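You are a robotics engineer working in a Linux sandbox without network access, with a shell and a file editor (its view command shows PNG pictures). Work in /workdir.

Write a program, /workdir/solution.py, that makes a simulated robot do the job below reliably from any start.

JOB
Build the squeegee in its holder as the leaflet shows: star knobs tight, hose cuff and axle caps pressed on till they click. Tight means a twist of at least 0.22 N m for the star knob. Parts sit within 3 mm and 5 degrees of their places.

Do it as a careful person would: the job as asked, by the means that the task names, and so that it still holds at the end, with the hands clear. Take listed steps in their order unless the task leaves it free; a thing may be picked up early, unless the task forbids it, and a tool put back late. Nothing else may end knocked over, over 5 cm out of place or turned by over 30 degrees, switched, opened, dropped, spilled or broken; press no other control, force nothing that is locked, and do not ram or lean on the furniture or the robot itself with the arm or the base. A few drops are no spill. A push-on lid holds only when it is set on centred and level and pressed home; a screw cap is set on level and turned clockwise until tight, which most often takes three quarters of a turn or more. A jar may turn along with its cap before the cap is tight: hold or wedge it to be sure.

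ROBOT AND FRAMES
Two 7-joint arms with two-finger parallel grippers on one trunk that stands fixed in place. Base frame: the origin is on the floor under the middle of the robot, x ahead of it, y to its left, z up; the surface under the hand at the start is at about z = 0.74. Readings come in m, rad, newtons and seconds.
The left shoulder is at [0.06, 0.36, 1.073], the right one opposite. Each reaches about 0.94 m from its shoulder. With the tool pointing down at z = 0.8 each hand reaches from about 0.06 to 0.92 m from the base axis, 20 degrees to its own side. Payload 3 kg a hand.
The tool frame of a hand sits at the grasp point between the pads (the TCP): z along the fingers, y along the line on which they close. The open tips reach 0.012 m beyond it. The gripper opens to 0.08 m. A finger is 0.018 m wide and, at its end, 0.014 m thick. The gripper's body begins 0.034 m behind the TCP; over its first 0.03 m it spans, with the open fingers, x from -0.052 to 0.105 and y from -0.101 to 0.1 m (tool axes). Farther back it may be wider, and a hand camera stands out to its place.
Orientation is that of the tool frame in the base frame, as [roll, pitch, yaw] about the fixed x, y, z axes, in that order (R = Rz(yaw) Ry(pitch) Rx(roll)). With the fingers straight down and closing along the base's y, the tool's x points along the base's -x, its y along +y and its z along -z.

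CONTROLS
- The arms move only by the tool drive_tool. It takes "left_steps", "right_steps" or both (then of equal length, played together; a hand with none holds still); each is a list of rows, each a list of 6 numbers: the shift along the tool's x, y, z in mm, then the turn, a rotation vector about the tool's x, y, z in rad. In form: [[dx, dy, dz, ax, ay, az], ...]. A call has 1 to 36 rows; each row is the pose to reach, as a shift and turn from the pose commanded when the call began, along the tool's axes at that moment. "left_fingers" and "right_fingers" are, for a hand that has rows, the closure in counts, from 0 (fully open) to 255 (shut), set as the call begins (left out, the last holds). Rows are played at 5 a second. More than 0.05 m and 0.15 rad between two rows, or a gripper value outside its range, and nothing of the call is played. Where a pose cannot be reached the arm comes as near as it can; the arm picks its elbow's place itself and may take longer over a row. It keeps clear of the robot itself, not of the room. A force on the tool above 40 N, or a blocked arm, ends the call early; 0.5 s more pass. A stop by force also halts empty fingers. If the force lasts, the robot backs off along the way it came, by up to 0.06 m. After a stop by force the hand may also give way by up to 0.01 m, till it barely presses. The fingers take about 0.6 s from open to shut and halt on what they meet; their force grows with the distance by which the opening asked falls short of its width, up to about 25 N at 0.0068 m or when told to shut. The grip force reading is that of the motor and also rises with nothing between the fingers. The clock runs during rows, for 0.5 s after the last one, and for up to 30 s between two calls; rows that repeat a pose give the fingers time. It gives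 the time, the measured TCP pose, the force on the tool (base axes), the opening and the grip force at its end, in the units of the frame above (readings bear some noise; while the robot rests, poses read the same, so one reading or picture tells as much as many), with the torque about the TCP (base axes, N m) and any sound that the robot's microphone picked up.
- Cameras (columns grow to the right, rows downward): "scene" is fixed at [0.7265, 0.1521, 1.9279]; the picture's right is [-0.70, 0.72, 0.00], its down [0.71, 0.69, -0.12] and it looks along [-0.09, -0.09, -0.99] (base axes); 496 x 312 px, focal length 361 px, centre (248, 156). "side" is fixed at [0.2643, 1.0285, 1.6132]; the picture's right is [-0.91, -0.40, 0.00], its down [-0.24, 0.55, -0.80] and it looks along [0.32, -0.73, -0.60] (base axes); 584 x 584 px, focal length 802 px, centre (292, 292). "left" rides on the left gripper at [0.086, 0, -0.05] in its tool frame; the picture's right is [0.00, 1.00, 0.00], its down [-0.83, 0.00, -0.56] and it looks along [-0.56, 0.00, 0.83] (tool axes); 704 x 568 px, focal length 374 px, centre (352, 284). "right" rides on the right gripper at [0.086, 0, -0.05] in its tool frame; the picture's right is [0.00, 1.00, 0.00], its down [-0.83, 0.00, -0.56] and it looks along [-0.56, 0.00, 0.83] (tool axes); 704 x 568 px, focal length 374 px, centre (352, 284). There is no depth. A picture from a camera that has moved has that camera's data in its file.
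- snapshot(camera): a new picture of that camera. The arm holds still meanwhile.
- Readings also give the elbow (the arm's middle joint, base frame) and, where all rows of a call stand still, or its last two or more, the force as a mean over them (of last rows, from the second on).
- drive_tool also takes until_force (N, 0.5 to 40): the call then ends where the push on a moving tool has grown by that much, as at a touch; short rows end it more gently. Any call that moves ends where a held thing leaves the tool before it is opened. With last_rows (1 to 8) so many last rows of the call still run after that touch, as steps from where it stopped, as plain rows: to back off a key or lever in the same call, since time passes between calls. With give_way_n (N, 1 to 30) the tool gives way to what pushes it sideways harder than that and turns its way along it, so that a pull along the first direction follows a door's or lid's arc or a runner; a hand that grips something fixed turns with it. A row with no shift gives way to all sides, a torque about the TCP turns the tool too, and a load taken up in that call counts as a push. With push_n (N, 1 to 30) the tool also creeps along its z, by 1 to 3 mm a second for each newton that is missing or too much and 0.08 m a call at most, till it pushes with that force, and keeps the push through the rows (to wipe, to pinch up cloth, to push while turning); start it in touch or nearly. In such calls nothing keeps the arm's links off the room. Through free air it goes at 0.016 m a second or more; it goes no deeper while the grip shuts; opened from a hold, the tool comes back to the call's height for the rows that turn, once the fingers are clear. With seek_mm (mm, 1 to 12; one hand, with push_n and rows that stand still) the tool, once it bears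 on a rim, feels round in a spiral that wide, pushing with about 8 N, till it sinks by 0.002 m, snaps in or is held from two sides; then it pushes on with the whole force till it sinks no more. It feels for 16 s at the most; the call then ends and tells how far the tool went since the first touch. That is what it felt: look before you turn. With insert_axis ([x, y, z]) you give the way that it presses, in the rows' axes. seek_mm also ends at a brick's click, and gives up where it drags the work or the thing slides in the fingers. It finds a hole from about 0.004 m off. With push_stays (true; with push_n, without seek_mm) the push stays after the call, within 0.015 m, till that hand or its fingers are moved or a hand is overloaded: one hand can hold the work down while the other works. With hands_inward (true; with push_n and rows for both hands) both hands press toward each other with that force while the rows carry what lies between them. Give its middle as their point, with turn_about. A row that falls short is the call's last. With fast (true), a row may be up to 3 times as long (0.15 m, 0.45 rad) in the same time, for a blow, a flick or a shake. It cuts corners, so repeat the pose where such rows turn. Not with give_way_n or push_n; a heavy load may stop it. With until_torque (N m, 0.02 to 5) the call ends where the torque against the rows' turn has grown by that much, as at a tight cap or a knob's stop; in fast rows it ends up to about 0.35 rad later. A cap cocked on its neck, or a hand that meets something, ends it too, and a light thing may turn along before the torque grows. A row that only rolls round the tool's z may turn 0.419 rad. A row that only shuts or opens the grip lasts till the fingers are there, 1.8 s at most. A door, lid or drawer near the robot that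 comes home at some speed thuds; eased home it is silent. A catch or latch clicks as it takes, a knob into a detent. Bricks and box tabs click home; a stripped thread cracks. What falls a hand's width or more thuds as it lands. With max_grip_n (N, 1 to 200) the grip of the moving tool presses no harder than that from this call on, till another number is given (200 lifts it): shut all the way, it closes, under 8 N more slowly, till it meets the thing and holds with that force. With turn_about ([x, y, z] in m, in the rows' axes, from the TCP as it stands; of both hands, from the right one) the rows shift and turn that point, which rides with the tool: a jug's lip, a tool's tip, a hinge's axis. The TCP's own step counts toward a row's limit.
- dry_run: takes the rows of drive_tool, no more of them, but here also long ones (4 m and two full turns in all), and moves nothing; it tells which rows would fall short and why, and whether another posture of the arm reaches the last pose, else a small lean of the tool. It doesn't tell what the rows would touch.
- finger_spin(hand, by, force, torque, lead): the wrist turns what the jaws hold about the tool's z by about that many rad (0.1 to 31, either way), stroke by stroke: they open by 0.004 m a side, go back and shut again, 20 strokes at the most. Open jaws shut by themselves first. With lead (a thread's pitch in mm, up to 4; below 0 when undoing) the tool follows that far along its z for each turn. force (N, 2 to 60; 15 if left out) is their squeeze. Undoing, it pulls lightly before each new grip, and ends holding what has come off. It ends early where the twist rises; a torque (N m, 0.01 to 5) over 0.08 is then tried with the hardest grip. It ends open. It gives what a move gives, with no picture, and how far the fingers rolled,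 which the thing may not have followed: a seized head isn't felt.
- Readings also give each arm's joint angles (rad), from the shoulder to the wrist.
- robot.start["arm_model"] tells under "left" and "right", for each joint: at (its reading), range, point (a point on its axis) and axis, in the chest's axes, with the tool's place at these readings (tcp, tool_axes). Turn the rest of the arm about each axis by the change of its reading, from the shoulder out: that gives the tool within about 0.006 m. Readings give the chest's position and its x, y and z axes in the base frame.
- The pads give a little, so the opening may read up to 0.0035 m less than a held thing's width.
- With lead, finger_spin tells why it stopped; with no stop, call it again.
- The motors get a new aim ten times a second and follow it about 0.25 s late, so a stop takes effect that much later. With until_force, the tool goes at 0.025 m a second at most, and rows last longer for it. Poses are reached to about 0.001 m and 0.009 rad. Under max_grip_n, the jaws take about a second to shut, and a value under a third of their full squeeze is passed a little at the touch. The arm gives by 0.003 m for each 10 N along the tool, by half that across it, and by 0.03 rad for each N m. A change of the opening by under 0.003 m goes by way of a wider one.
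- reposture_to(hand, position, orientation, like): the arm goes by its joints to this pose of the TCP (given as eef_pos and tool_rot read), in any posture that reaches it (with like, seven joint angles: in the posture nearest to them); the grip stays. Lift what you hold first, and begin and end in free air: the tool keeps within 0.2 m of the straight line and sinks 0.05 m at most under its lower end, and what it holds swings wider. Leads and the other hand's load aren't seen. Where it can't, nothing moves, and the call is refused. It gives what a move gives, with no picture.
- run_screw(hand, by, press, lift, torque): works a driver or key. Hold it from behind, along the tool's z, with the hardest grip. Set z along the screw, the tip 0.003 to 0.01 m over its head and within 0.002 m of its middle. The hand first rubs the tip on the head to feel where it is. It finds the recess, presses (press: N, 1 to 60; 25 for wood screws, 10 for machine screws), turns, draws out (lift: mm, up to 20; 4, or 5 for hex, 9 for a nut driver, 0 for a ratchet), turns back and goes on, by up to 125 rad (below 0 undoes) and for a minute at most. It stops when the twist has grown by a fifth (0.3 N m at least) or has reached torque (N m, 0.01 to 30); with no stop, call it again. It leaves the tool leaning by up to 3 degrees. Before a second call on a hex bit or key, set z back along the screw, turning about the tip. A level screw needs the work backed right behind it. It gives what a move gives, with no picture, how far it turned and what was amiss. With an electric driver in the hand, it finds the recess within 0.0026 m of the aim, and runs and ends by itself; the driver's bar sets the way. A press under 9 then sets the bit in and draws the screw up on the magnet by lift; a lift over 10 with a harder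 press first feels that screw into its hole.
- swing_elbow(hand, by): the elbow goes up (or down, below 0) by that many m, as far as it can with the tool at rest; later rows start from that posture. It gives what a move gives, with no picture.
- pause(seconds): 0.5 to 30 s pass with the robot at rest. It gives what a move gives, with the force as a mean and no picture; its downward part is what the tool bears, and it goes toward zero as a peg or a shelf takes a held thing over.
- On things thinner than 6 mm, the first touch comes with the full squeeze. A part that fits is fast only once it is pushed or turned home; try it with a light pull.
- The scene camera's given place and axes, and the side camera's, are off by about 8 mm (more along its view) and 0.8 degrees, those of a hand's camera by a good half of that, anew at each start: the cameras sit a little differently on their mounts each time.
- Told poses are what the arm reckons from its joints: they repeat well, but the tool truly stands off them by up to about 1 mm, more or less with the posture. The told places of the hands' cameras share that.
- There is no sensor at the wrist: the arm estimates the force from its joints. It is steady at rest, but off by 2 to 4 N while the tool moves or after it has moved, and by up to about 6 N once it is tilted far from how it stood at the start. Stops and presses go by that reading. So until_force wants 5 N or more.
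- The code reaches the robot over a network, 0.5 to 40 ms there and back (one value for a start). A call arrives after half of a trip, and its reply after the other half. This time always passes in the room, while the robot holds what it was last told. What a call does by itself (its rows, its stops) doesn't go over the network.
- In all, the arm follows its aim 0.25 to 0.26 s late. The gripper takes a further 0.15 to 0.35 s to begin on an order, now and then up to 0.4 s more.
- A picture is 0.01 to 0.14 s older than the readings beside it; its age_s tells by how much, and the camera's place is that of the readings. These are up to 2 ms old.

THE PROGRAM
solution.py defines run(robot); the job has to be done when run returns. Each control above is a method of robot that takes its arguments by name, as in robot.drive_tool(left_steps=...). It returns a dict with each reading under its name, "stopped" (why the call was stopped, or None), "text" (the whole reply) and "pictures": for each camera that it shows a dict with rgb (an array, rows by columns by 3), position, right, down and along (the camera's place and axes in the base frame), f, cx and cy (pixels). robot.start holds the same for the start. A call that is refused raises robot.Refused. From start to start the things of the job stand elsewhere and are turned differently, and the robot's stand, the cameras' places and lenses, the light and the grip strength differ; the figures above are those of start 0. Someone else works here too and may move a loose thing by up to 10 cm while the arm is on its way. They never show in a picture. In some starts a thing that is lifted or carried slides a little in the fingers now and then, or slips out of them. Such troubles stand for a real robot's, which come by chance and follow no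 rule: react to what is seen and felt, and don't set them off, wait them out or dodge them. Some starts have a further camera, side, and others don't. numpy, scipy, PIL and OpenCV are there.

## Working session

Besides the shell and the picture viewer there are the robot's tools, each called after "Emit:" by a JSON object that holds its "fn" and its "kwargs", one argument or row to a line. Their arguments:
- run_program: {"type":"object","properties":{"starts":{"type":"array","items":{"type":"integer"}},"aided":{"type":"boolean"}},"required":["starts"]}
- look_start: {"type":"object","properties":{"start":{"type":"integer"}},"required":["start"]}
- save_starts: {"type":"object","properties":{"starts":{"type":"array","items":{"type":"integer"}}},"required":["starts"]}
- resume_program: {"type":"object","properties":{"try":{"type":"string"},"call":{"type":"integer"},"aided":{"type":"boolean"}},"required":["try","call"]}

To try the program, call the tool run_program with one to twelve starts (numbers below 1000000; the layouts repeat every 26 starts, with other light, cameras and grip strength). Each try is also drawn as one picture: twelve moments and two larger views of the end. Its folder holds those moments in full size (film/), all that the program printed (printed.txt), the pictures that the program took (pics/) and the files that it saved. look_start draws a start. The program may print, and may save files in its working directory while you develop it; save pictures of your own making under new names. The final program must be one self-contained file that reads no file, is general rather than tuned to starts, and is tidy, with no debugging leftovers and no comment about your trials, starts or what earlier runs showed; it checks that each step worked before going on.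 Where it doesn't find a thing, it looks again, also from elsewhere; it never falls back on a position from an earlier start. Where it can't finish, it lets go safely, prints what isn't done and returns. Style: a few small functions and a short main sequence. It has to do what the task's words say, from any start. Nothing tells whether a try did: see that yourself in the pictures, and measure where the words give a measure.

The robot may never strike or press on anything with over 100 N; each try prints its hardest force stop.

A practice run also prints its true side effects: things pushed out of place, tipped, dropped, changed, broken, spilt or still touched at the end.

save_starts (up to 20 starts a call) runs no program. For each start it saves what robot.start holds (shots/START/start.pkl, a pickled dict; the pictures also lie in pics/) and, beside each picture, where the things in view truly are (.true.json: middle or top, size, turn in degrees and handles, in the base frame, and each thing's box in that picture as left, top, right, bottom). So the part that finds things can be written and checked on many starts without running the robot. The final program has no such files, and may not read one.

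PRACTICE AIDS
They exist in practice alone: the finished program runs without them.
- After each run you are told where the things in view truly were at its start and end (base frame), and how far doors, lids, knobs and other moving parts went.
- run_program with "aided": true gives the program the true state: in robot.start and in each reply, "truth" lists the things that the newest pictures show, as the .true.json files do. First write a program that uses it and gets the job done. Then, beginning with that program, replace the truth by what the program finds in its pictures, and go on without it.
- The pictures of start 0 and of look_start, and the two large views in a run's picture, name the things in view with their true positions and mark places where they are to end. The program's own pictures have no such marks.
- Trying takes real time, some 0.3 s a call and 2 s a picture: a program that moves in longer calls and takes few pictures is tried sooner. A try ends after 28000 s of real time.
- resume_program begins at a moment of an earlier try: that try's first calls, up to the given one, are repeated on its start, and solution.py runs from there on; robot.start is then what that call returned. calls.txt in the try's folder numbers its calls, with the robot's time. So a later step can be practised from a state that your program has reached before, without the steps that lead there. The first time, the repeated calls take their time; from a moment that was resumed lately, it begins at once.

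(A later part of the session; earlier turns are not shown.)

```bash
cd /workdir; for s in 106 108 81 107; do echo == $s; grep -E 'PRINT|TROUBLE|GAVE|NOT SEATED|STEP' runs/029_start$s/trace.txt | cut -c1-150 | awk '/STEP/{last=$0; next} {if(last!="")print last; last=""; print}'; done
```

```text
== 106
[210 c92 v29 302] STEP 3 thick washer
[233 c105 v31 326] TROUBLE thick washer ('drop', 0, -0.038)
[238 c109 v31 331] PRINT Setback: dropped on purpose.
[616 c290 v75 874] STEP 7 star knob
[638 c303 v77 907] TROUBLE star knob ('off', 0.002, 0)
[678 c310 v77 1110] PRINT Setback: the star knob did not go on.
[965 c426 v91 2348] STEP 8 star knob
[983 c438 v93 2377] TROUBLE star knob ('off', 0, 0.0025)
[1283 c540 v105 3282] PRINT Setback: a star knob came off its stud.
[1463 c612 v124 3569] PRINT Setback: the star knob did not go on.
[1643 c685 v143 3860] PRINT Setback: the star knob did not go on.
[1832 c759 v162 4166] PRINT Setback: the star knob did not go on.
[1858 c769 v163 4196] GAVE UP star knob
[1858 c769 v163 4196] STEP 9 star knob
[1882 c782 v165 4224] TROUBLE star knob ('drop', 0, -0.038)
[1888 c786 v165 4231] PRINT Setback: dropped on purpose.
[2244 c933 v191 5036] STEP 10 star knob
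[2266 c946 v193 5055] TROUBLE star knob ('off', -0.0018, -0.0018)
[2519 c1040 v204 5585] STEP 11 debris grid
[2540 c1053 v206 5610] TROUBLE debris grid ('drop', 0, 0.098)
[2542 c1054 v206 5611] PRINT Setback: the right hand was stopped: out of reach.
[2650 c1117 v215 5753] STEP 14 flanged bush
[2671 c1130 v217 5777] TROUBLE flanged bush ('drop', -0.02, -0.108)
[2677 c1134 v217 5783] PRINT Setback: dropped on purpose.
[2887 c1237 v240 6019] STEP 17 bumper wheel
[2911 c1248 v241 6041] PRINT Setback: the right hand was stopped: stopped in row 8 (right hand): the held thing left the tool; the commanded pose is n
[2955 c1274 v245 6101] STEP 18 axle cap
[2975 c1287 v247 6127] TROUBLE axle cap ('drop', -0.02, -0.108)
[2981 c1291 v247 6133] PRINT Setback: dropped on purpose.
[3112 c1355 v263 6295] STEP 19 axle cap
[3144 c1373 v265 6336] PRINT The squeegee is built.
[3144 c1373 v265 6336] PRINT real s 6336 cpu 241
== 108
[264 c125 v35 380] STEP 5 thick washer
[286 c138 v37 406] TROUBLE thick washer ('drop', 0.005, 0.03)
[288 c139 v37 408] PRINT Setback: the right hand was stopped: out of reach.
[353 c180 v44 514] STEP 7 star knob
[375 c193 v46 548] TROUBLE star knob ('drop', -0.003, -0.038)
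[381 c197 v46 556] PRINT Setback: dropped on purpose.
[771 c361 v78 1876] STEP 8 star knob
[792 c374 v80 1913] TROUBLE star knob ('off', -0.0022, 0)
[1064 c483 v95 2820] STEP 9 star knob
[1088 c496 v97 2849] TROUBLE star knob ('off', 0, -0.002)
[1392 c608 v113 3580] STEP 10 star knob
[1411 c620 v115 3605] TROUBLE star knob ('off', 0.0015, 0.0015)
[1694 c750 v135 4340] STEP 12 neck seal
[1718 c761 v137 4365] TROUBLE neck seal ('drop', 0, -0.1)
[1719 c762 v137 4367] PRINT Setback: the left hand was stopped: out of reach.
[1760 c787 v141 4417] STEP 13 hose cuff
[1787 c801 v143 4451] TROUBLE hose cuff ('drop', 0, 0.1)
[1788 c802 v143 4453] PRINT Setback: the right hand was stopped: out of reach.
[1904 c865 v152 4666] STEP 16 bumper wheel
[1934 c879 v154 4698] TROUBLE bumper wheel ('drop', -0.02, -0.108)
[1940 c883 v154 4704] PRINT Setback: dropped on purpose.
[2078 c945 v172 4851] PRINT Setback: the right hand was stopped: stopped in row 16 (right hand): the held thing left the tool; the commanded pose is n
[2237 c1018 v192 5050] STEP 17 bumper wheel
[2349 c1066 v208 5146] PRINT Setback: no bumper wheel was found.
[2458 c1114 v224 5231] PRINT Setback: no bumper wheel was found.
[2566 c1162 v240 5326] PRINT Setback: no bumper wheel was found.
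[2674 c1210 v256 5420] PRINT Setback: no bumper wheel was found.
[2674 c1210 v256 5420] GAVE UP bumper wheel
[2705 c1229 v258 5463] STEP 19 axle cap
[2739 c1249 v260 5515] PRINT The squeegee is built.
[2739 c1249 v260 5515] PRINT real s 5515 cpu 186
== 81
[233 c99 v24 312] STEP 0 seat_body
[282 c122 v29 365] PRINT The squeegee is built.
[282 c122 v29 365] PRINT real s 365 cpu 59
== 107
[270 c115 v33 348] STEP 0 seat_body
[326 c142 v38 416] PRINT The squeegee is built.
[326 c142 v38 416] PRINT real s 416 cpu 63
```

View /workdir/runs/029_start108/film.png

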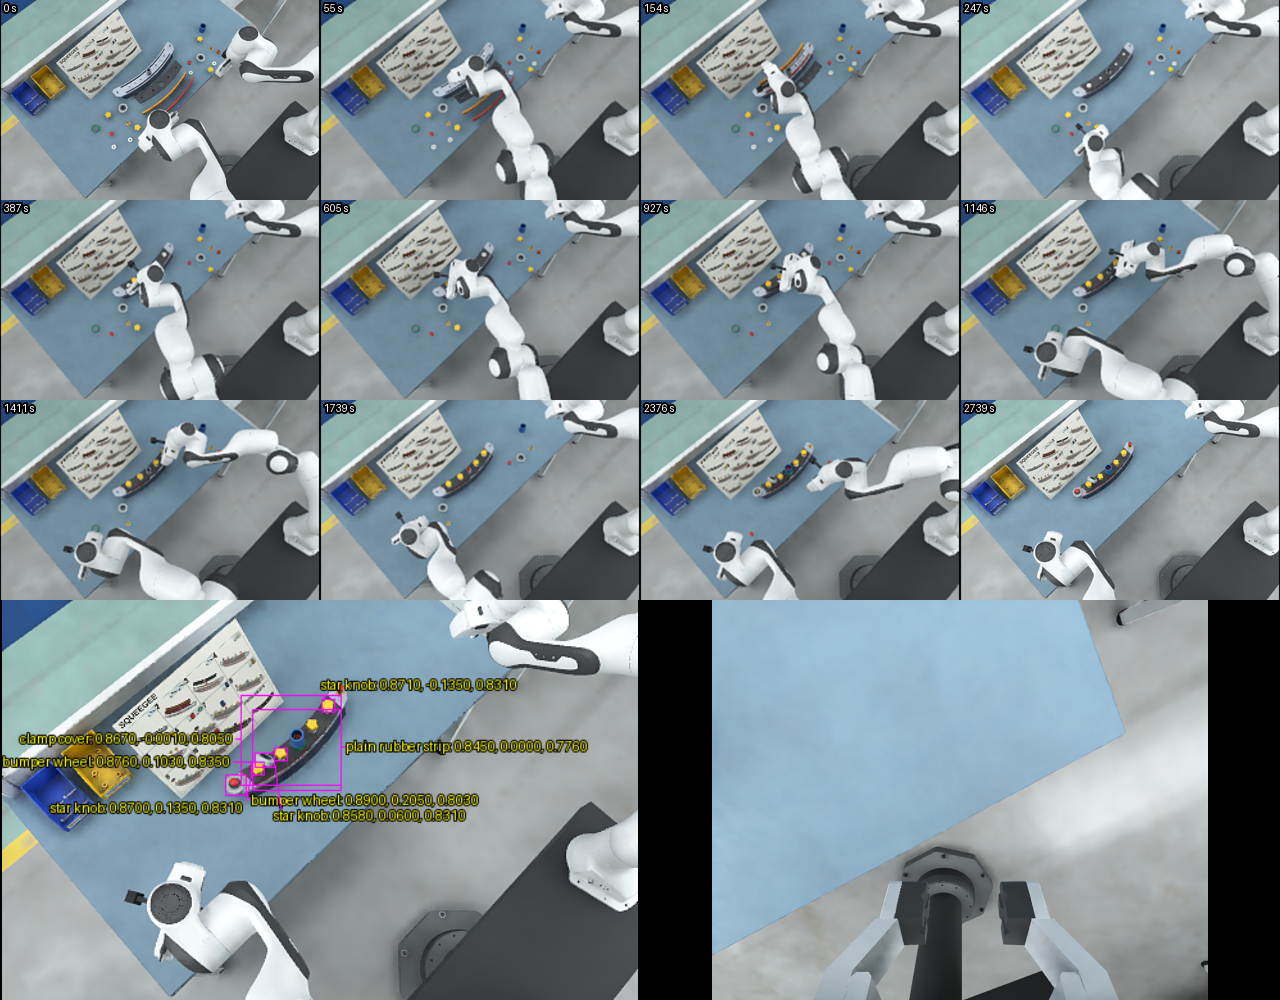

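```bash
cd /workdir && cat tools/tr.sh; tools/tr.sh runs/029_start106 300 330 | cut -c1-260
```

```text
#!/bin/bash
# tr.sh RUNDIR fromcall tocall : compact trace
awk -v a=$2 -v b=$3 '{c=substr($2,2)+0} c>=a && c<=b' $1/trace.txt | sed -E -e "s/\{[^}]*\}//" -e 's/stopped in row ([0-9]+).*the force on the tool changed.*/TOUCH\1/' -e 's/\| stopped in row [0-9]+ \([a-z ]*\)//' -e 's/ T \[[^]]*\]//' -e 's/stops so far[^|]*\|?//' -e 's/, / /g' -e 's/^\[[0-9]+ (c[0-9]+ v-?[0-9]+) [0-9]+\]/\1/' | cut -c1-${W:-200}
c300 v76 l carry>go 19   p [0.8067 0.1746 0.8738] miss [1.3 0.5 1.6 -7.1 3.4 -2.7] F [0.2 0.8 -1.5] w 0.0338 30.0 
c301 v77 HELD star knob 0.62 [0.5 -0.2 -0.6 -0.1 -8.5 -3.5]
c301 v77 ONBODY bring thick washer 0.88 [-0.1 -0.3 0.7 -0.0 -0.0 0.0]
c302 v77 l trim>go 3   p [0.8191 0.1849 0.8504] miss [-0.6 0.2 -0.7 -0.6 -1.8 4.5] F [0.3 -0.2 -0.5] w 0.0339 30.5 
c303 v77 l bring>trim 2   p [0.8197 0.1844 0.8513] miss [-0.6 -0.1 -0.4 3.8 1.6 4.6] F [-0.8 0.5 0.0] w 0.0338 30.0 
c303 v77 TROUBLE star knob ('off' 0.002 0)
c304 v77 l bring>go 3   p [0.8223 0.1847 0.8515] miss [-0.0 0.2 -0.2 3.8 1.6 4.6] F [-1.0 0.6 -0.7] w 0.0338 30.5 
c305 v77 l fit_knob>feel 6   p [0.8221 0.1849 0.8501] miss [0.4 0.2 7.5 4.4 3.4 0.2] F [0.1 0.2 -0.1] w 0.0338 30.5 TOUCH3
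c306 v77 l fit_knob>feel 5   p [0.822 0.1848 0.8501] miss [0.3 0.1 7.5 -2.2 -3.0 -0.7] F [0.7 0.5 -0.7] w 0.0338 30.6 TOUCH4
c307 v77 l fit_knob>seek 2   p [0.8194 0.184 0.8493] miss [-2.6 -0.8 -0.8 11.1 -2.9 -8.2] F [8.8 1.8 7.6] w 0.0338 30.2 the left tool went since the first touch: [-0.0027 -0.0008 -0.0007]
c308 v77 l lower>feel 6   p [0.8199 0.184 0.8492] miss [0.5 0.0 9.6 -0.6 5.8 0.3] F [2.1 -0.5 -0.5] w 0.0338 30.1 TOUCH4
c309 v77 l lower>feel 5   p [0.8199 0.184 0.8491] miss [0.5 0.0 9.5 4.6 2.2 0.6] F [1.4 -0.7 0.1] w 0.0338 30.4 TOUCH3
c310 v77 l lower>seek 2   p [0.8203 0.184 0.849] miss [0.4 0.0 -0.1 -1.6 -6.2 1.4] F [2.6 -2.4 5.2] w 0.0338 29.9 the left tool went since the first touch: [0.0005 -0.0001 -0.0003]
c310 v77 PRINT Setback: the star knob did not go on.
c311 v77 l put_back>feel 4   p [0.819 0.1849 0.8535] miss [-1.3 0.9 -5.5 2.5 13.2 0.1] F [1.2 -0.6 -2.1] w 0.0338 29.6 
c312 v77 l put_back>feel 12   p [0.8196 0.1844 0.8944] miss [-0.7 0.4 -5.6 2.5 13.2 0.1] F [1.6 0.5 -2.1] w 0.0338 30.3 
c313 v77 l travel>go 14   p [0.7804 0.385 0.7772] miss [-2.4 0.6 -4.6 5.3 11.2 4.9] F [0.0 -0.5 -0.3] w 0.0338 29.9 
c314 v77 l put_back>feel 6   p [0.7805 0.3852 0.7635] miss [0.1 0.2 1.2 -0.0 0.0 -0.0] F [1.0 -0.1 2.2] w 0.0338 29.9 
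c315 v77 l let_go>grip 1 w>0.0418  p [0.7802 0.3853 0.7626] miss [-0.2 0.3 0.3 -0.0 0.0 -0.0] F [0.4 -0.7 1.6] w 0.0417 0.1 
c316 v77 l let_go>go 4   p [0.7799 0.3854 0.8129] miss [-0.5 0.4 0.6 -0.0 0.0 -0.0] F [0.7 -0.8 -1.1] w 0.0417 0.1 
c317 v77 l travel>go 11 w>0.0800  p [0.7189 0.385 0.9408] miss [-1.1 0.3 0.4 -1.5 -1.0 -0.6] F [0.1 -2.7 -0.2] w 0.0796 0.1 
c318 v78 PLAN star knob  [0.7803 0.3859] 0.22 left lean 0.10 put 0.1 0 1.26
c319 v78 l travel>go 10 w>0.0500  p [0.7805 0.3862 0.8063] miss [0.5 0.2 -0.1 3.9 1.1 -0.5] F [0.2 -0.1 -0.7] w 0.0496 0.0 
c320 v78 l trim>go 3 w>0.0500  p [0.7804 0.3861 0.8063] miss [0.4 0.1 -0.1 3.9 1.1 -0.5] F [-0.1 -0.1 -0.4] w 0.0496 0.1 
c321 v78 l approach>trim 2   p [0.7799 0.3863 0.8065] miss [0.2 0.4 0.0 0.2 1.0 -1.6] F [0.0 0.5 -0.3] w 0.0496 0.0 
c322 v79 PLAN star knob  [0.7805 0.386 ] 0.22 left lean 0.10 put 0.1 0 1.26
c323 v79 l trim>go 3 w>0.0500  p [0.7807 0.3864 0.7831] miss [0.5 0.3 -0.3 1.8 0.6 -0.0] F [-1.1 0.5 0.4] w 0.0496 0.1 
c324 v79 l approach>trim 2   p [0.7807 0.3863 0.7833] miss [0.9 0.6 -0.5 3.5 1.2 -0.0] F [-0.9 0.6 0.4] w 0.0496 0.0 
c324 v79 GRASP star knob cost 0.01 play 16 slide 0
c325 v79 l grasp>feel 7   p [0.7808 0.3863 0.7623] miss [0.6 0.2 0.4 1.8 0.6 -0.0] F [-0.1 -1.0 0.1] w 0.0496 0.0 
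c326 v79 l take>grip 1 w>0.0000  p [0.7809 0.3863 0.7622] miss [0.7 0.2 0.3 1.8 0.6 -0.0] F [0.4 -1.0 -0.5] w 0.0338 30.1 
c327 v79 l carry>go 19   p [0.8061 0.1748 0.8722] miss [0.7 0.7 0.0 1.3 1.0 2.8] F [0.4 -0.9 -0.9] w 0.0338 30.0 
c328 v80 HELD star knob 0.63 [0.4 0.1 -0.5 0.6 -10.1 -9.0]
c328 v80 ONBODY bring thick washer 0.47 [0.5 -0.3 0.7 -0.0 -0.0 0.0]
c329 v80 l trim>go 3   p [0.8209 0.1857 0.8508] miss [0.4 0.5 -0.2 1.3 1.0 2.8] F [-0.1 0.4 -0.7] w 0.0338 30.6 
c330 v80 l bring>trim 2   p [0.8204 0.1851 0.8505] miss [0.2 0.4 -0.6 2.5 1.9 3.5] F [0.0 0.5 -0.8] w 0.0338 29.8 
```

```bash
cd /workdir && tools/tr.sh runs/029_start106 436 450 | cut -c1-260; echo ...; tools/tr.sh runs/029_start106 505 545 | cut -c1-230
```

```text
c436 v93 HELD star knob 0.7 [0.4 -0.1 -0.0 0.9 -6.2 -3.5]
c436 v93 ONBODY bring thick washer 0.84 [0.4 0.4 0.5 -0.0 -0.0 0.0]
c437 v93 l trim>go 3   p [0.8073 0.1106 0.8499] miss [-0.2 0.4 -1.0 -5.2 1.3 3.7] F [4.7 -4.6 -0.1] w 0.0343 32.2 
c438 v93 l bring>trim 2   p [0.808 0.11 0.8513] miss [0.5 -0.2 0.4 3.0 -1.6 4.2] F [1.6 -0.8 -0.7] w 0.0339 30.9 
c438 v93 TROUBLE star knob ('off' 0 0.0025)
c439 v93 l bring>go 3   p [0.8074 0.1122 0.8513] miss [-0.1 -0.5 0.4 4.1 -3.3 4.2] F [1.1 -0.3 -1.1] w 0.0339 30.7 
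c440 v93 l fit_knob>feel 6   p [0.8081 0.1119 0.8486] miss [0.6 -0.8 6.2 3.0 -1.6 4.2] F [1.1 0.0 0.0] w 0.0339 30.8 TOUCH6
c441 v93 l fit_knob>feel 5   p [0.8072 0.1122 0.8486] miss [-0.3 -0.5 6.2 2.4 -4.4 4.0] F [1.8 -1.2 0.3] w 0.0339 30.4 TOUCH4
c442 v93 l fit_knob>seek 2   p [0.806 0.1094 0.849] miss [-1.2 -2.8 0.4 20.2 -7.0 -7.5] F [11.7 -3.9 3.8] w 0.0338 30.7 the left tool went since the first touch: [-0.0013 -0.0024 0.0004]
c443 v93 l lower>feel 6   p [0.8073 0.1096 0.8492] miss [1.3 0.2 9.8 -2.2 -3.9 1.5] F [5.2 -1.6 -1.9] w 0.0338 30.2 TOUCH3
c444 v93 l lower>feel 5   p [0.8073 0.1095 0.8494] miss [1.3 0.1 10.0 -2.2 -3.9 1.5] F [5.4 -1.8 -2.0] w 0.0338 30.6 TOUCH3
c445 v93 l lower>seek 2   p [0.8073 0.1089 0.8487] miss [0.0 -0.6 -0.7 13.8 4.3 3.8] F [9.2 6.7 5.7] w 0.0338 30.6 the left tool went since the first touch: [0.0003 -0.0007 -0.0003]
c446 v93 l fit_knob>screw_down 13 w>0.0000  p [0.8068 0.1093 0.8488] miss [0.2 -0.3 1.3 11.0 -3.6 1.0] F [12.9 3.3 8.5] w 0.0338 30.9 
c447 v93 l fit_knob>screw_down 5 w>0.0450  p [0.8018 0.1033 0.8422] miss [-5.5 -5.6 -5.3 -4.2 15.2 5.6] F [0.7 -0.2 0.5] w 0.0449 0.0 
c448 v93 l fit_knob>screw_down 13 w>0.0000  p [0.8024 0.1146 0.8424] miss [-4.2 5.0 -4.8 4.1 13.3 7.0] F [-4.7 18.4 3.4] w 0.0334 30.6 
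c449 v93 l fit_knob>screw_down 5 w>0.0450  p [0.8018 0.1029 0.8417] miss [-5.5 -6.0 -5.5 -5.8 14.1 -0.6] F [1.2 -0.5 -0.9] w 0.0445 0.1 
c450 v93 l fit_knob>screw_down 13 w>0.0000  p [0.8024 0.1147 0.842] miss [-4.2 5.1 -5.0 2.6 14.5 5.8] F [-1.7 17.6 3.3] w 0.0338 31.5 
...
c505 v93 l fit_knob>screw_down 5 w>0.0450  p [0.8008 0.103 0.8371] miss [-6.5 -5.9 -3.1 -4.8 16.1 3.6] F [1.4 -0.7 -0.9] w 0.0445 0.2 
c506 v94 LOBES 5.3 score 0.56 [(0.832 78.0 0)]
c507 v94 l fit_knob>screw_down 11 w>0.0000  p [0.7998 0.1125 0.8376] miss [-6.9 3.1 -2.6 9.4 20.0 7.7] F [-8.7 14.6 4.1] w 0.0334 30.3 
c508 v94 l fit_knob>screw_down 5 w>0.0450  p [0.8006 0.1028 0.8365] miss [-6.7 -6.1 -3.7 -0.8 17.4 -1.9] F [0.0 0.7 -0.4] w 0.0444 0.1 
c509 v95 LOBES 32.8 score 0.48 [(0.832 34.0 0)]
c510 v95 l fit_knob>screw_down 11 w>0.0000  p [0.7999 0.1127 0.8374] miss [-6.8 3.3 -2.8 9.4 20.0 10.7] F [-9.1 16.3 3.0] w 0.0334 30.7 
c511 v95 l fit_knob>screw_down 5 w>0.0450  p [0.8007 0.1025 0.8367] miss [-6.6 -6.4 -3.5 -4.2 15.2 -0.4] F [1.6 -0.9 -1.5] w 0.0454 0.1 
c512 v96 LOBES 57.9 score 0.37 [(0.832 -12.0 0)]
c513 v96 l fit_knob>screw_down 11 w>0.0000  p [0.8001 0.1126 0.837] miss [-6.6 3.2 -3.2 7.6 20.6 6.5] F [-5.5 14.5 3.9] w 0.0334 31.2 
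c514 v96 l fit_knob>screw_down 5 w>0.0450  p [0.8008 0.1026 0.8366] miss [-6.5 -6.3 -3.6 -3.1 13.6 3.6] F [1.2 0.4 -0.8] w 0.0445 0.1 
c515 v97 LOBES 15.5 score 0.47 [(0.832 -57.0 0)]
c516 v97 l fit_knob>screw_down 11 w>0.0000  p [0.8 0.1126 0.8371] miss [-6.7 3.2 -3.1 7.2 19.7 8.5] F [-5.4 17.1 0.6] w 0.0334 30.1 
c517 v97 l fit_knob>screw_down 5 w>0.0450  p [0.8012 0.1022 0.8361] miss [-6.1 -6.7 -4.1 -5.8 14.1 -2.6] F [0.1 -0.5 -1.1] w 0.0444 0.2 
c518 v98 LOBES 39.3 score 0.64 [(0.832 -105.0 0)]
c519 v98 l fit_knob>screw_down 11 w>0.0000  p [0.8005 0.1124 0.8375] miss [-6.2 3.0 -2.7 5.6 15.0 2.5] F [-4.9 14.3 2.9] w 0.0338 30.1 
c520 v98 l fit_knob>screw_down 5 w>0.0450  p [0.8007 0.103 0.8367] miss [-6.6 -5.9 -3.5 -3.0 17.2 -5.2] F [1.6 -0.5 -0.7] w 0.0445 0.1 
c521 v99 LOBES 62.9 score 0.58 [(0.831 -153.0 0)]
c522 v99 l fit_knob>screw_down 11 w>0.0000  p [0.8 0.1125 0.8371] miss [-6.7 3.1 -3.1 6.1 22.3 2.2] F [-6.0 14.1 3.6] w 0.0336 30.6 
c523 v99 l fit_knob>screw_down 5 w>0.0450  p [0.8004 0.1027 0.837] miss [-6.9 -6.2 -3.2 -5.0 14.7 -2.5] F [0.0 -0.1 -1.7] w 0.0445 0.0 
c524 v100 LOBES 15.3 score 0.64 [(0.831 159.0 0)]
c525 v100 l fit_knob>screw_down 11 w>0.0000  p [0.8 0.1128 0.8374] miss [-6.7 3.4 -2.8 1.8 16.4 8.0] F [-8.7 16.0 4.8] w 0.0334 30.1 
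c526 v100 l fit_knob>screw_down 5 w>0.0450  p [0.8005 0.1025 0.8364] miss [-6.8 -6.4 -3.8 -4.4 13.9 0.5] F [0.9 -0.4 -0.6] w 0.0445 0.1 
c527 v101 LOBES 38.4 score 0.60 [(0.831 110.0 0)]
c528 v101 l fit_knob>screw_down 11 w>0.0000  p [0.8004 0.1126 0.8367] miss [-6.3 3.2 -3.5 4.3 17.6 6.2] F [-5.4 15.8 2.5] w 0.0334 30.8 
c529 v101 l fit_knob>screw_down 5 w>0.0450  p [0.8013 0.1026 0.8371] miss [-6.0 -6.3 -3.1 -3.1 13.6 0.6] F [0.8 -1.3 -0.1] w 0.0445 0.1 
c530 v102 LOBES 58.6 score 0.42 [(0.831 60.0 0)]
c531 v102 l fit_knob>screw_down 11 w>0.0000  p [0.8002 0.1128 0.8366] miss [-6.5 3.4 -3.6 9.8 20.9 5.7] F [-8.3 14.6 4.0] w 0.0334 30.8 
c532 v102 l fit_knob>screw_down 5 w>0.0450  p [0.8011 0.1027 0.8374] miss [-6.2 -6.2 -2.8 -5.3 13.3 2.4] F [1.4 -0.1 0.1] w 0.0445 0.0 
c533 v103 LOBES 8.1 score 0.46 [(0.831 8.0 0)]
c534 v103 l fit_knob>screw_down 11 w>0.0000  p [0.8002 0.1124 0.8372] miss [-6.5 3.0 -3.0 5.0 19.5 13.2] F [-8.2 15.9 4.2] w 0.0336 30.4 
c535 v103 l fit_knob>screw_down 5 w>0.0450  p [0.8011 0.1026 0.8363] miss [-6.2 -6.3 -3.9 -0.3 13.0 4.9] F [2.4 0.2 -0.4] w 0.0445 0.1 
c536 v104 LOBES 26.5 score 0.61 [(0.831 -45.0 0)]
c537 v104 l fit_knob>screw_down 11 w>0.0000  p [0.7972 0.1143 0.8379] miss [-9.5 4.9 -2.3 8.4 23.5 24.5] F [-22.2 19.5 6.8] w 0.031 26.9 
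c538 v104 l fit_knob>screw_down 5 w>0.0450  p [0.8014 0.1023 0.8368] miss [-5.9 -6.6 -3.4 -1.4 14.7 -1.2] F [0.4 -0.3 -1.9] w 0.0451 0.1 
c539 v105 LOBES 0.4 score 0.56 [(0.831 -72.0 0)]
c540 v105 l fit_knob>screw_down 11 w>0.0000  p [0.7879 0.115 0.8374] miss [-18.8 5.6 -2.8 13.7 31.4 119.9] F [-6.4 -5.5 -7.2] w 0.0183 12.2 
c540 v105 PRINT Setback: a star knob came off its stud.
c541 v105 l put_back>feel 4   p [0.7849 0.1149 0.844] miss [-3.0 -0.1 -3.4 0.9 3.9 -5.0] F [-7.8 2.2 -5.8] w 0.0 19.2 
c542 v105 l put_back>feel 15   p [0.7884 0.1153 0.9009] miss [0.5 0.3 0.9 -2.1 -8.7 -1.0] F [2.2 -1.1 -1.7] w 0.0 19.4 
c543 v105 l travel>go 16   p [0.6143 0.2897 0.7817] miss [1.0 0.1 -0.2 -3.6 -5.0 0.9] F [0.9 -1.1 -0.5] w 0.0 19.4 
c544 v105 l put_back>feel 8   p [0.6145 0.2895 0.7614] miss [1.2 -0.1 -1.0 -3.6 -5.0 0.9] F [1.7 0.1 -0.1] w 0.0 19.4 
c545 v105 l let_go>grip 1 w>0.0080  p [0.6145 0.2895 0.7615] miss [1.2 -0.1 -0.9 -3.6 -5.0 0.9] F [1.7 0.1 -0.2] w 0.0079 0.0 
```

```bash
cd /workdir && for s in 106 108; do grep -E 'TROUBLE star|fit_knob>feel|fit_knob>seek|lower>|HELD star|came off' runs/029_start$s/trace.txt | awk '/HELD star/{on=1; n=0} on&&n++<9' | sed -E -e "s/\{[^}]*\}//" -e 's/stopped in row ([0-9]+).*the force on the tool changed.*/TOUCH\1/' -e 's/ T \[[^]]*\]//' -e 's/, / /g' -e 's/^\[[0-9]+ (c[0-9]+) v-?[0-9]+ [0-9]+\]/\1/' -e 's/stopped in row.*since the first touch/went/' | cut -c1-170; done | head -90; grep -E '^\[[0-9]+ c(445|441) ' runs/029_start106/trace.txt | cut -c200-900
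```

```text
c301 HELD star knob 0.62 [0.5 -0.2 -0.6 -0.1 -8.5 -3.5]
c303 TROUBLE star knob ('off' 0.002 0)
c305 l fit_knob>feel 6   p [0.8221 0.1849 0.8501] miss [0.4 0.2 7.5 4.4 3.4 0.2] F [0.1 0.2 -0.1] w 0.0338 30.5 TOUCH3
c306 l fit_knob>feel 5   p [0.822 0.1848 0.8501] miss [0.3 0.1 7.5 -2.2 -3.0 -0.7] F [0.7 0.5 -0.7] w 0.0338 30.6 TOUCH4
c307 l fit_knob>seek 2   p [0.8194 0.184 0.8493] miss [-2.6 -0.8 -0.8 11.1 -2.9 -8.2] F [8.8 1.8 7.6] w 0.0338 30.2 the left tool went since the first touch: [-0.0027 -0.
c308 l lower>feel 6   p [0.8199 0.184 0.8492] miss [0.5 0.0 9.6 -0.6 5.8 0.3] F [2.1 -0.5 -0.5] w 0.0338 30.1 TOUCH4
c309 l lower>feel 5   p [0.8199 0.184 0.8491] miss [0.5 0.0 9.5 4.6 2.2 0.6] F [1.4 -0.7 0.1] w 0.0338 30.4 TOUCH3
c310 l lower>seek 2   p [0.8203 0.184 0.849] miss [0.4 0.0 -0.1 -1.6 -6.2 1.4] F [2.6 -2.4 5.2] w 0.0338 29.9 the left tool went since the first touch: [0.0005 -0.0001 -0
c328 HELD star knob 0.63 [0.4 0.1 -0.5 0.6 -10.1 -9.0]
c331 l fit_knob>feel 6   p [0.8212 0.1848 0.8484] miss [0.7 -0.4 5.9 1.3 1.0 0.8] F [-0.5 0.5 -1.3] w 0.0338 29.7 TOUCH5
c332 l fit_knob>feel 4   p [0.8202 0.1852 0.8483] miss [-0.3 0.0 5.8 1.5 -2.6 2.6] F [-0.1 0.7 -0.7] w 0.0338 30.5 TOUCH4
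c333 l fit_knob>seek 2   p [0.8202 0.1851 0.8482] miss [0.0 -0.1 -0.1 8.3 -7.5 12.2] F [1.2 -0.6 0.9] w 0.0338 29.9 the left tool went since the first touch: [-0.0004 -0.
c334 l lower>feel 6   p [0.8204 0.1849 0.8482] miss [0.2 -0.2 8.7 0.0 0.0 -0.0] F [1.2 -1.1 -0.2] w 0.0338 30.0 TOUCH4
c335 l lower>feel 5   p [0.8205 0.1849 0.8482] miss [0.3 -0.2 8.7 0.0 0.0 -0.0] F [1.1 -1.1 -0.1] w 0.0338 30.2 TOUCH3
c436 HELD star knob 0.7 [0.4 -0.1 -0.0 0.9 -6.2 -3.5]
c438 TROUBLE star knob ('off' 0 0.0025)
c440 l fit_knob>feel 6   p [0.8081 0.1119 0.8486] miss [0.6 -0.8 6.2 3.0 -1.6 4.2] F [1.1 0.0 0.0] w 0.0339 30.8 TOUCH6
c441 l fit_knob>feel 5   p [0.8072 0.1122 0.8486] miss [-0.3 -0.5 6.2 2.4 -4.4 4.0] F [1.8 -1.2 0.3] w 0.0339 30.4 TOUCH4
c442 l fit_knob>seek 2   p [0.806 0.1094 0.849] miss [-1.2 -2.8 0.4 20.2 -7.0 -7.5] F [11.7 -3.9 3.8] w 0.0338 30.7 the left tool went since the first touch: [-0.0013 -0.
c443 l lower>feel 6   p [0.8073 0.1096 0.8492] miss [1.3 0.2 9.8 -2.2 -3.9 1.5] F [5.2 -1.6 -1.9] w 0.0338 30.2 TOUCH3
c444 l lower>feel 5   p [0.8073 0.1095 0.8494] miss [1.3 0.1 10.0 -2.2 -3.9 1.5] F [5.4 -1.8 -2.0] w 0.0338 30.6 TOUCH3
c445 l lower>seek 2   p [0.8073 0.1089 0.8487] miss [0.0 -0.6 -0.7 13.8 4.3 3.8] F [9.2 6.7 5.7] w 0.0338 30.6 the left tool went since the first touch: [0.0003 -0.0007 -
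c540 PRINT Setback: a star knob came off its stud.
c604 HELD star knob 0.7 [0.7 -0.3 -0.4 1.2 -12.4 1.6]
c607 l fit_knob>feel 12   p [0.8101 0.1073 0.863] miss [3.1 -2.2 21.4 -5.1 -20.3 5.4] F [1.7 -0.2 0.9] w 0.0338 30.0 stops so far: 2 the hardest at 52 N | TOUCH5
c608 l fit_knob>feel 11   p [0.8105 0.1077 0.8631] miss [3.5 -1.8 21.5 -3.2 -3.4 5.6] F [2.9 -0.1 0.5] w 0.0338 30.0 stops so far: 2 the hardest at 52 N | TOUCH3
c609 l fit_knob>seek 2   p [0.8107 0.1084 0.8627] miss [0.2 0.7 -0.4 -4.4 -7.8 -2.8] F [1.1 -5.1 8.8] w 0.0338 29.9 the left tool went since the first touch: [-0.0002 0.0
c610 l lower>feel 14   p [0.8105 0.1099 0.8627] miss [-0.2 1.5 24.1 1.7 1.1 -1.8] F [1.5 -1.4 1.4] w 0.0338 30.1 stops so far: 2 the hardest at 52 N | TOUCH4
c611 l lower>feel 13   p [0.8105 0.1098 0.8628] miss [-0.2 1.4 24.2 6.3 6.6 -1.1] F [2.5 -0.8 1.2] w 0.0336 29.7 stops so far: 2 the hardest at 52 N | TOUCH3
c612 l lower>seek 2   p [0.8107 0.1096 0.8627] miss [0.2 -0.2 -0.1 -5.2 -1.1 -5.5] F [-0.1 -2.7 9.8] w 0.0336 29.4 the left tool went since the first touch: [0.0 -0.0001 
c677 HELD star knob 0.63 [0.0 -0.4 -0.6 0.5 -6.3 -1.4]
c680 l fit_knob>feel 6   p [0.8107 0.1073 0.863] miss [3.1 -2.5 21.3 -4.3 -8.9 -0.8] F [0.6 1.1 2.3] w 0.0336 29.5 stops so far: 3 the hardest at 52 N | stopped in row 3 
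c681 l fit_knob>feel 5   p [0.8104 0.1073 0.863] miss [2.8 -2.5 21.3 -4.3 -8.9 -0.8] F [2.2 0.2 1.1] w 0.0336 29.3 stops so far: 3 the hardest at 52 N | TOUCH1
c682 l fit_knob>seek 2   p [0.8091 0.1069 0.8626] miss [-1.3 -0.4 -0.4 1.1 -5.3 1.8] F [2.9 -1.6 7.2] w 0.0336 29.2 the left tool went since the first touch: [-0.0013 -0.
c683 l lower>feel 13   p [0.8091 0.107 0.8626] miss [0.0 0.1 23.9 1.7 1.1 2.2] F [1.7 -0.4 0.0] w 0.0336 29.8 stops so far: 3 the hardest at 52 N | TOUCH3
c684 l lower>feel 12   p [0.8089 0.1074 0.8627] miss [-0.2 0.5 24.0 -6.7 6.4 1.8] F [2.1 -1.0 -0.6] w 0.0336 30.0 stops so far: 3 the hardest at 52 N | TOUCH3
c685 l lower>seek 2   p [0.8089 0.1074 0.8625] miss [0.0 0.0 -0.2 -2.2 -3.9 -7.4] F [-0.7 -3.1 7.2] w 0.0338 30.2 the left tool went since the first touch: [-0.0002 0.000
c751 HELD star knob 0.65 [-0.0 -0.2 -0.2 1.0 -8.7 -1.3]
c754 l fit_knob>feel 6   p [0.8099 0.1072 0.863] miss [2.6 -2.6 20.7 -4.4 -12.5 -5.0] F [0.7 0.9 2.1] w 0.0339 30.2 stops so far: 4 the hardest at 52 N | stopped in row 2
c755 l fit_knob>feel 5   p [0.8099 0.1072 0.863] miss [2.6 -2.6 20.7 -4.1 -18.3 -4.4] F [1.9 0.5 0.2] w 0.0339 30.7 stops so far: 4 the hardest at 52 N | TOUCH1
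c756 l fit_knob>seek 2   p [0.8092 0.1066 0.8628] miss [-0.7 -0.6 -0.2 1.1 -1.7 -2.0] F [4.2 0.5 5.2] w 0.0339 30.1 the left tool went since the first touch: [-0.0011 -0.
c757 l lower>feel 13   p [0.8091 0.1065 0.8629] miss [-0.1 -0.1 23.6 1.1 -1.7 2.0] F [2.5 -0.9 -1.8] w 0.0339 30.2 stops so far: 4 the hardest at 52 N | TOUCH3
c758 l lower>feel 12   p [0.8089 0.1066 0.8629] miss [-0.3 0.0 23.6 1.4 6.9 2.6] F [1.6 -0.6 -2.1] w 0.0339 30.2 stops so far: 4 the hardest at 52 N | TOUCH3
c759 l lower>seek 2   p [0.8081 0.1061 0.8626] miss [-0.8 -0.5 -0.3 -6.9 -2.2 7.2] F [0.3 -4.0 4.4] w 0.0339 29.7 the left tool went since the first touch: [-0.0003 0.0 -
c780 HELD star knob 0.66 [-0.8 0.4 -0.0 1.4 -10.7 -2.5]
c782 TROUBLE star knob ('drop' 0 -0.038)
c841 HELD star knob 0.66 [-0.1 -0.0 0.6 0.2 -9.1 1.8]
c844 r fit_knob>feel 5   p [0.8068 -0.0127 0.8484] miss [0.4 -0.1 4.8 1.2 0.9 -4.6] F [0.8 -1.3 0.4] w 0.0338 30.0 stops so far: 4 the hardest at 52 N | TOUCH5
c845 r fit_knob>feel 3   p [0.8068 -0.0127 0.8484] miss [0.4 -0.1 4.8 1.2 0.9 -4.6] F [1.5 -1.5 0.2] w 0.0338 30.5 stops so far: 4 the hardest at 52 N | TOUCH3
c944 HELD star knob 0.74 [0.2 -0.3 0.1 0.3 -11.2 -1.4]
c946 TROUBLE star knob ('off' -0.0018 -0.0018)
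c948 r fit_knob>feel 6   p [0.8168 -0.0883 0.8483] miss [-0.2 -0.1 5.5 0.0 -1.1 0.7] F [-0.4 -1.7 1.1] w 0.034 29.6 stops so far: 4 the hardest at 52 N | TOUCH5
c949 r fit_knob>feel 4   p [0.818 -0.0869 0.8477] miss [1.0 1.3 4.9 3.4 -4.0 2.9] F [5.7 1.4 -0.5] w 0.034 30.6 stops so far: 4 the hardest at 52 N | TOUCH3
c1076 r lower>feel 8   p [0.8047 0.0475 0.8613] miss [-0.0 0.2 7.3 1.0 0.6 -6.0] F [0.6 -0.7 1.3] w 0.0206 30.8 stops so far: 4 the hardest at 52 N | TOUCH6
c1077 r lower>feel 5   p [0.8046 0.0474 0.8612] miss [-0.1 0.1 7.2 1.0 0.6 3.0] F [0.9 -0.8 0.8] w 0.0206 31.7 stops so far: 4 the hardest at 52 N | TOUCH4
c1078 r lower>seek 2   p [0.804 0.0472 0.8543] miss [-0.6 -0.2 -6.9 4.3 -5.6 0.3] F [-0.2 -0.4 1.6] w 0.0206 30.7 the right tool went since the first touch: [-0.0006 -0.0
c1079 r lower>feel 2   p [0.804 0.0472 0.8543] miss [0.0 0.0 0.3 -1.7 -1.0 -0.6] F [0.1 -1.0 0.9] w 0.0206 31.0 stops so far: 4 the hardest at 52 N
c1114 l lower>feel 18   p [0.8043 0.0496 0.8603] miss [0.3 -0.4 1.6 1.1 -4.1 -4.3] F [2.6 -1.6 2.5] w 0.0384 30.6 stops so far: 4 the hardest at 52 N
c191 HELD star knob 0.69 [-1.0 -0.2 0.4 0.2 -5.5 0.4]
c193 TROUBLE star knob ('drop' -0.003 -0.038)
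c248 HELD star knob 0.49 [-0.4 -0.1 0.9 0.8 2.6 0.5]
c251 l fit_knob>feel 6   p [0.8685 0.1336 0.8498] miss [0.2 -0.1 6.5 -0.9 3.2 5.5] F [-0.5 -0.1 -0.9] w 0.0338 23.2 TOUCH5
c252 l fit_knob>feel 5   p [0.8682 0.1337 0.8498] miss [-0.1 0.0 6.5 -0.9 3.2 -3.5] F [0.7 -0.9 -0.8] w 0.0338 23.3 TOUCH4
c253 l fit_knob>seek 2   p [0.8698 0.1328 0.849] miss [1.6 -0.9 -0.8 10.6 1.1 -7.2] F [-5.8 0.1 8.1] w 0.0338 22.8 the left tool went since the first touch: [0.0017 -0.00
c254 l lower>feel 6   p [0.8699 0.133 0.8492] miss [0.1 0.2 8.9 0.0 0.0 -2.0] F [-2.7 0.5 0.9] w 0.0338 22.8 TOUCH4
c255 l lower>feel 5   p [0.8703 0.1331 0.8491] miss [0.5 0.3 8.8 1.3 -2.9 -0.5] F [-3.5 -0.6 1.3] w 0.0338 23.0 TOUCH3
c372 HELD star knob 0.69 [0.1 0.0 0.3 0.6 -1.7 6.8]
c374 TROUBLE star knob ('off' -0.0022 0)
c376 l fit_knob>feel 6   p [0.8558 0.0582 0.8501] miss [1.5 0.8 5.7 2.8 4.6 -0.6] F [2.3 -1.5 -3.1] w 0.0338 22.7 TOUCH6
c377 l fit_knob>feel 4   p [0.8558 0.0581 0.8501] miss [1.5 0.7 5.7 5.2 4.0 -2.3] F [1.6 -1.8 -2.9] w 0.0338 22.7 TOUCH4
c378 l fit_knob>seek 2   p [0.8577 0.0579 0.8503] miss [1.9 -0.2 0.2 4.9 6.2 2.4] F [-0.7 0.7 -0.2] w 0.0338 22.9 the left tool went since the first touch: [0.0018 0.0 0.
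c379 l lower>feel 6   p [0.8576 0.0579 0.8502] miss [-0.1 0.0 8.8 0.6 -2.1 -0.6] F [-0.8 0.6 -1.6] w 0.0338 22.7 TOUCH4
c380 l lower>feel 5   p [0.8577 0.0579 0.8503] miss [0.0 0.0 8.9 0.6 0.5 -0.4] F [-0.9 0.8 -1.5] w 0.0338 22.9 TOUCH2
c494 HELD star knob 0.63 [1.0 -0.4 -0.4 -0.2 -8.0 5.3]
c496 TROUBLE star knob ('off' 0 -0.002)
c498 r fit_knob>feel 6   p [0.8562 -0.0632 0.8513] miss [-0.4 1.4 7.0 7.7 0.3 7.1] F [-4.2 4.2 1.9] w 0.034 22.3 TOUCH3
c499 r fit_knob>feel 5   p [0.8561 -0.0629 0.8512] miss [-0.5 1.7 6.9 -6.4 0.5 -2.7] F [-3.0 2.2 1.0] w 0.034 23.0 TOUCH3
c500 r fit_knob>seek 2   p [0.8544 -0.0627 0.8502] miss [-1.7 0.2 -1.0 5.1 -7.4 12.0] F [1.6 2.4 0.8] w 0.0338 23.3 the right tool went since the first touch: [-0.0018 0.
c501 r lower>feel 6   p [0.8547 -0.0627 0.8501] miss [0.3 0.0 8.8 2.9 -2.9 0.6] F [1.1 1.4 1.7] w 0.0338 22.5 TOUCH4
c502 r lower>feel 5   p [0.8547 -0.0627 0.8501] miss [0.3 0.0 8.8 -1.1 1.6 0.0] F [1.5 0.9 1.2] w 0.0338 23.0 TOUCH3
c618 HELD star knob 0.53 [0.1 -0.3 0.3 -0.0 -8.8 -6.8]
c620 TROUBLE star knob ('off' 0.0015 0.0015)
c622 r fit_knob>feel 6   p [0.8701 -0.136 0.8487] miss [0.2 -1.3 5.0 -1.2 -0.8 -1.0] F [-2.5 1.9 0.4] w 0.034 23.4 TOUCH6
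c623 r fit_knob>feel 4   p [0.8702 -0.136 0.8486] miss [0.3 -1.3 4.9 -2.7 -1.8 -1.8] F [-2.9 1.1 -0.9] w 0.034 22.4 TOUCH4
c746 r lower>feel 8   p [0.8543 -0.0005 0.8628] miss [0.1 0.4 7.7 3.1 -1.7 -2.2] F [-1.8 3.5 0.8] w 0.0208 23.0 TOUCH6
c747 r lower>feel 5   p [0.8538 -0.0011 0.8558] miss [-0.4 -0.2 0.7 3.1 -1.7 -3.2] F [-0.8 1.6 2.9] w 0.0208 22.9 
c824 r lower>feel 18   p [0.8529 -0.0021 0.8632] miss [0.1 0.1 1.6 5.5 -3.7 1.3] F [-0.8 1.9 2.5] w 0.0383 23.6 
c841 l lower>feel 19   p [0.8901 0.2055 0.8115] miss [0.4 -0.4 0.7 -1.0 -1.7 2.6] F [-0.6 -1.2 -2.7] w 0.0154 22.6 
c859 r lower>feel 19   p [0.8895 -0.2071 0.8403] miss [-0.4 -0.0 29.1 3.0 -2.9 -5.6] F [-4.3 -0.4 1.8] w 0.0154 23.1 TOUCH7
t hand): the force on the tool changed by as much as was asked; the commanded pose now lies on the row's line, as far along as the tool got
l went since the first touch: [0.0003, -0.0007, -0.0003]
```

```bash
cd /workdir && grep -H 'left the tool' runs/*/trace.txt | grep -v PRINT | sed -E -e 's/runs\/([0-9]+_start[0-9]+)\/trace.txt:\[[0-9]+ (c[0-9]+) v-?[0-9]+ [0-9]+\]/\1 \2/' -e "s/\{[^}]*\}//" -e 's/miss.*stopped in row ([0-9]+).*/row \1/' | cut -c1-120 | awk '{print}' | tail -50
```

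```text
runs/010_start13/trace.txt:[117 c56 v18] l fit_strip>feel 13   p [0.8784, 0.0994, 0.827] row 10
019_start12 c77 l travel>go 14   p [0.7054, 0.0501, 0.8955] row 7
019_start12 c95 l travel>go 16   p [0.7717, 0.0238, 0.9006] row 11
019_start12 c105 l travel>go 17   p [0.6622, -0.0116, 0.902] row 7
019_start12 c159 l travel>go 20   p [0.8006, 0.131, 0.9299] row 15
019_start12 c244 l travel>go 15   p [0.788, 0.0867, 0.9283] row 11
019_start2 c74 l travel>go 14   p [0.7772, 0.0475, 0.9074] row 11
020_start25 c75 l travel>go 14   p [0.6701, -0.0007, 0.8997] row 7
021_start1 c80 r travel>go 15   p [0.6623, -0.0531, 0.9002] row 7
021_start10 c81 l travel>go 15   p [0.6689, 0.0471, 0.9061] row 7
021_start10 c269 r travel>go 15   p [0.887, -0.1351, 0.9011] row 8
021_start11 c337 l travel>go 17   p [0.8213, 0.3783, 0.8993] row 8
021_start13 c425 r travel>go 15   p [0.8121, -0.1468, 0.8978] row 11
021_start16 c444 l travel>go 20   p [0.7102, 0.348, 0.7619] row 2
021_start18 c440 l travel>go 8   p [0.8367, 0.2843, 0.8782] row 8
021_start2 c345 l travel>go 20   p [0.6887, 0.0466, 0.9005] row 9
021_start21 c472 l put_back>feel 4   p [0.8043, 0.0514, 0.868] row 3
023_start29 c164 r carry>go 25   p [0.7985, -0.1095, 0.8864] row 15
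024_start37 c667 r carry>go 19   p [0.6564, -0.2162, 0.79] row 7
024_start38 c59 l travel>go 16   p [0.6807, 0.1395, 0.9056] row 8
024_start39 c532 l carry>go 17   p [0.8744, 0.2625, 0.8496] row 13
024_start40 c1000 l carry>go 22   p [0.6838, 0.3142, 0.7955] row 7
024_start58 c42 r travel>go 15   p [0.6471, -0.1203, 0.906] row 8
024_start58 c622 r carry>go 14   p [0.8299, -0.3328, 0.8465] row 9
025_start10 c136 r drop_test>go 10   p [0.6337, -0.1651, 0.7995] row 7
025_start25 c115 l move_body>go 16   p [0.805, 0.0024, 0.8418] row 5
025_start8 c161 r carry>go 12   p [0.7521, -0.0484, 0.8673] row 9
026_start10 c47 l move_body>go 4   p [0.8036, 0.0482, 0.858] row 4
026_start54 c541 r carry>go 29   p [0.8026, -0.1757, 0.8605] row 11
026_start69 c102 l carry>go 14   p [0.754, 0.149, 0.8639] row 10
028_start100 c694 r carry>go 19   p [0.7199, -0.1323, 0.7926] row 7
028_start102 c651 l carry>go 26   p [0.8043, 0.151, 0.8723] row 23
028_start102 c714 l carry>go 19   p [0.7887, 0.1516, 0.9002] row 15
028_start80 c636 l carry>go 33   p [0.7112, 0.1706, 0.7986] row 21
028_start94 c694 l carry>go 31   p [0.7176, 0.0936, 0.7879] row 17
029_start106 c1248 r carry>go 21   p [0.6873, -0.2465, 0.788] row 8
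029_start108 c945 r carry>go 19   p [0.7053, -0.0447, 0.7909] row 16
```

```bash
cd /workdir && tools/tr.sh runs/029_start108 879 950 | grep -vE 'travel>go|trim' | cut -c1-200; grep -E '^\[[0-9]+ c(306|307|332|333|441|442|252|253|377|378|499|500) ' runs/029_start10[68]/trace.txt | grep -E 'seek|feel' | cut -c1-80
```

```text
c879 v154 TROUBLE bumper wheel ('drop' -0.02 -0.108)
c880 v154 l bring>go 7   p [0.8699 0.0994 0.8708] miss [0.2 -0.5 0.1 2.7 1.2 0.2] F [-2.1 1.6 -5.4] w 0.0529 22.7 
c881 v154 l bring>grip 1 w>0.0649  p [0.8699 0.0994 0.8708] miss [0.2 -0.5 0.1 2.7 1.2 0.2] F [-2.5 1.8 -5.4] w 0.0648 0.1 
c882 v154 l bring>go 3   p [0.8698 0.0999 0.9112] miss [0.1 0.0 0.5 2.7 1.2 0.2] F [-1.9 0.4 -4.2] w 0.0648 0.1 
c883 v154 l bring>grip 1 w>0.0000  p [0.8699 0.0998 0.9113] miss [0.2 -0.1 0.6 2.7 1.2 0.2] F [-1.6 0.2 -3.9] w 0.0 18.5 
c883 v154 PRINT Setback: dropped on purpose.
c884 v154 l let_go>grip 1 w>0.0080  p [0.8699 0.0998 0.9113] miss [0.2 -0.1 0.6 2.7 1.2 0.2] F [-1.6 0.5 -3.8] w 0.0081 0.1 
c885 v154 l let_go>go 4   p [0.8699 0.0997 0.9605] miss [0.2 -0.2 -0.2 2.7 1.2 0.2] F [-0.5 2.1 -3.8] w 0.0081 0.0 
c935 v171 PLAN bumper wheel  [ 0.7223 -0.3005] inf
c935 v171 PLAN bumper wheel out [ 0.7223 -0.3005] 0.1 right lean 0.10 put 0.0 0 0
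c935 v171 PLAN bumper wheel out [ 0.7223 -0.3005] 0.1 right lean 0.10 put 0.0 0 0
c939 v172 PLAN bumper wheel out [ 0.7215 -0.3   ] 0.1 right lean 0.10 put 0.0 0 0
c942 v172 GRASP bumper wheel cost 0.00 play 16 slide 0
c943 v172 r grasp>feel 5   p [0.7214 -0.3001 0.7583] miss [0.2 -0.0 0.0 3.6 0.4 1.4] F [-1.0 1.3 1.6] w 0.0699 0.1 
c944 v172 r take>grip 1 w>0.0000  p [0.7214 -0.3001 0.7583] miss [0.2 -0.0 0.0 3.6 0.4 1.4] F [-1.4 1.2 1.6] w 0.0532 23.3 
c945 v172 r carry>go 19   p [0.7053 -0.0447 0.7909] miss [1.5 -44.6 24.1 0.7 10.6 -64.1] F [-2.0 0.9 0.6] w 0.0 18.3 stopped in row 16 (right hand): the held thing left the tool; the commanded pose is
c945 v172 PRINT Setback: the right hand was stopped: stopped in row 16 (right hand): the held thing left the tool; the commanded pose is now the measured one.
c946 v172 r let_go>grip 1 w>0.0080  p [0.706 -0.0467 0.7909] miss [0.7 -2.0 0.0 -0.0 -0.0 -2.0] F [-1.1 0.5 -0.5] w 0.0081 0.0 
c947 v172 r let_go>go 4   p [0.7059 -0.0472 0.8405] miss [0.6 -2.5 -0.4 -0.0 -0.0 -2.0] F [-1.6 -0.1 -0.5] w 0.0081 0.2 
runs/029_start106/trace.txt:[531 c252 v70 745] r lower>seek 2  {'push_n': 10, 's
runs/029_start106/trace.txt:[532 c253 v70 748] r lower>feel 2  {'until_force': 6
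runs/029_start106/trace.txt:[641 c306 v77 922] l fit_knob>feel 5  {'until_force'
runs/029_start106/trace.txt:[658 c307 v77 1009] l fit_knob>seek 2  {'push_n': 10
runs/029_start106/trace.txt:[714 c332 v80 1175] l fit_knob>feel 4  {'until_force
runs/029_start106/trace.txt:[725 c333 v80 1237] l fit_knob>seek 2  {'push_n': 10
runs/029_start106/trace.txt:[987 c441 v93 2398] l fit_knob>feel 5  {'until_force
runs/029_start106/trace.txt:[1004 c442 v93 2486] l fit_knob>seek 2  {'push_n': 1
runs/029_start108/trace.txt:[498 c252 v62 716] l fit_knob>feel 5  {'until_force'
runs/029_start108/trace.txt:[516 c253 v62 793] l fit_knob>seek 2  {'push_n': 10,
runs/029_start108/trace.txt:[796 c377 v80 1933] l fit_knob>feel 4  {'until_force
runs/029_start108/trace.txt:[801 c378 v80 1956] l fit_knob>seek 2  {'push_n': 10
runs/029_start108/trace.txt:[1092 c499 v97 2860] r fit_knob>feel 5  {'until_forc
runs/029_start108/trace.txt:[1098 c500 v97 2879] r fit_knob>seek 2  {'push_n': 1
```

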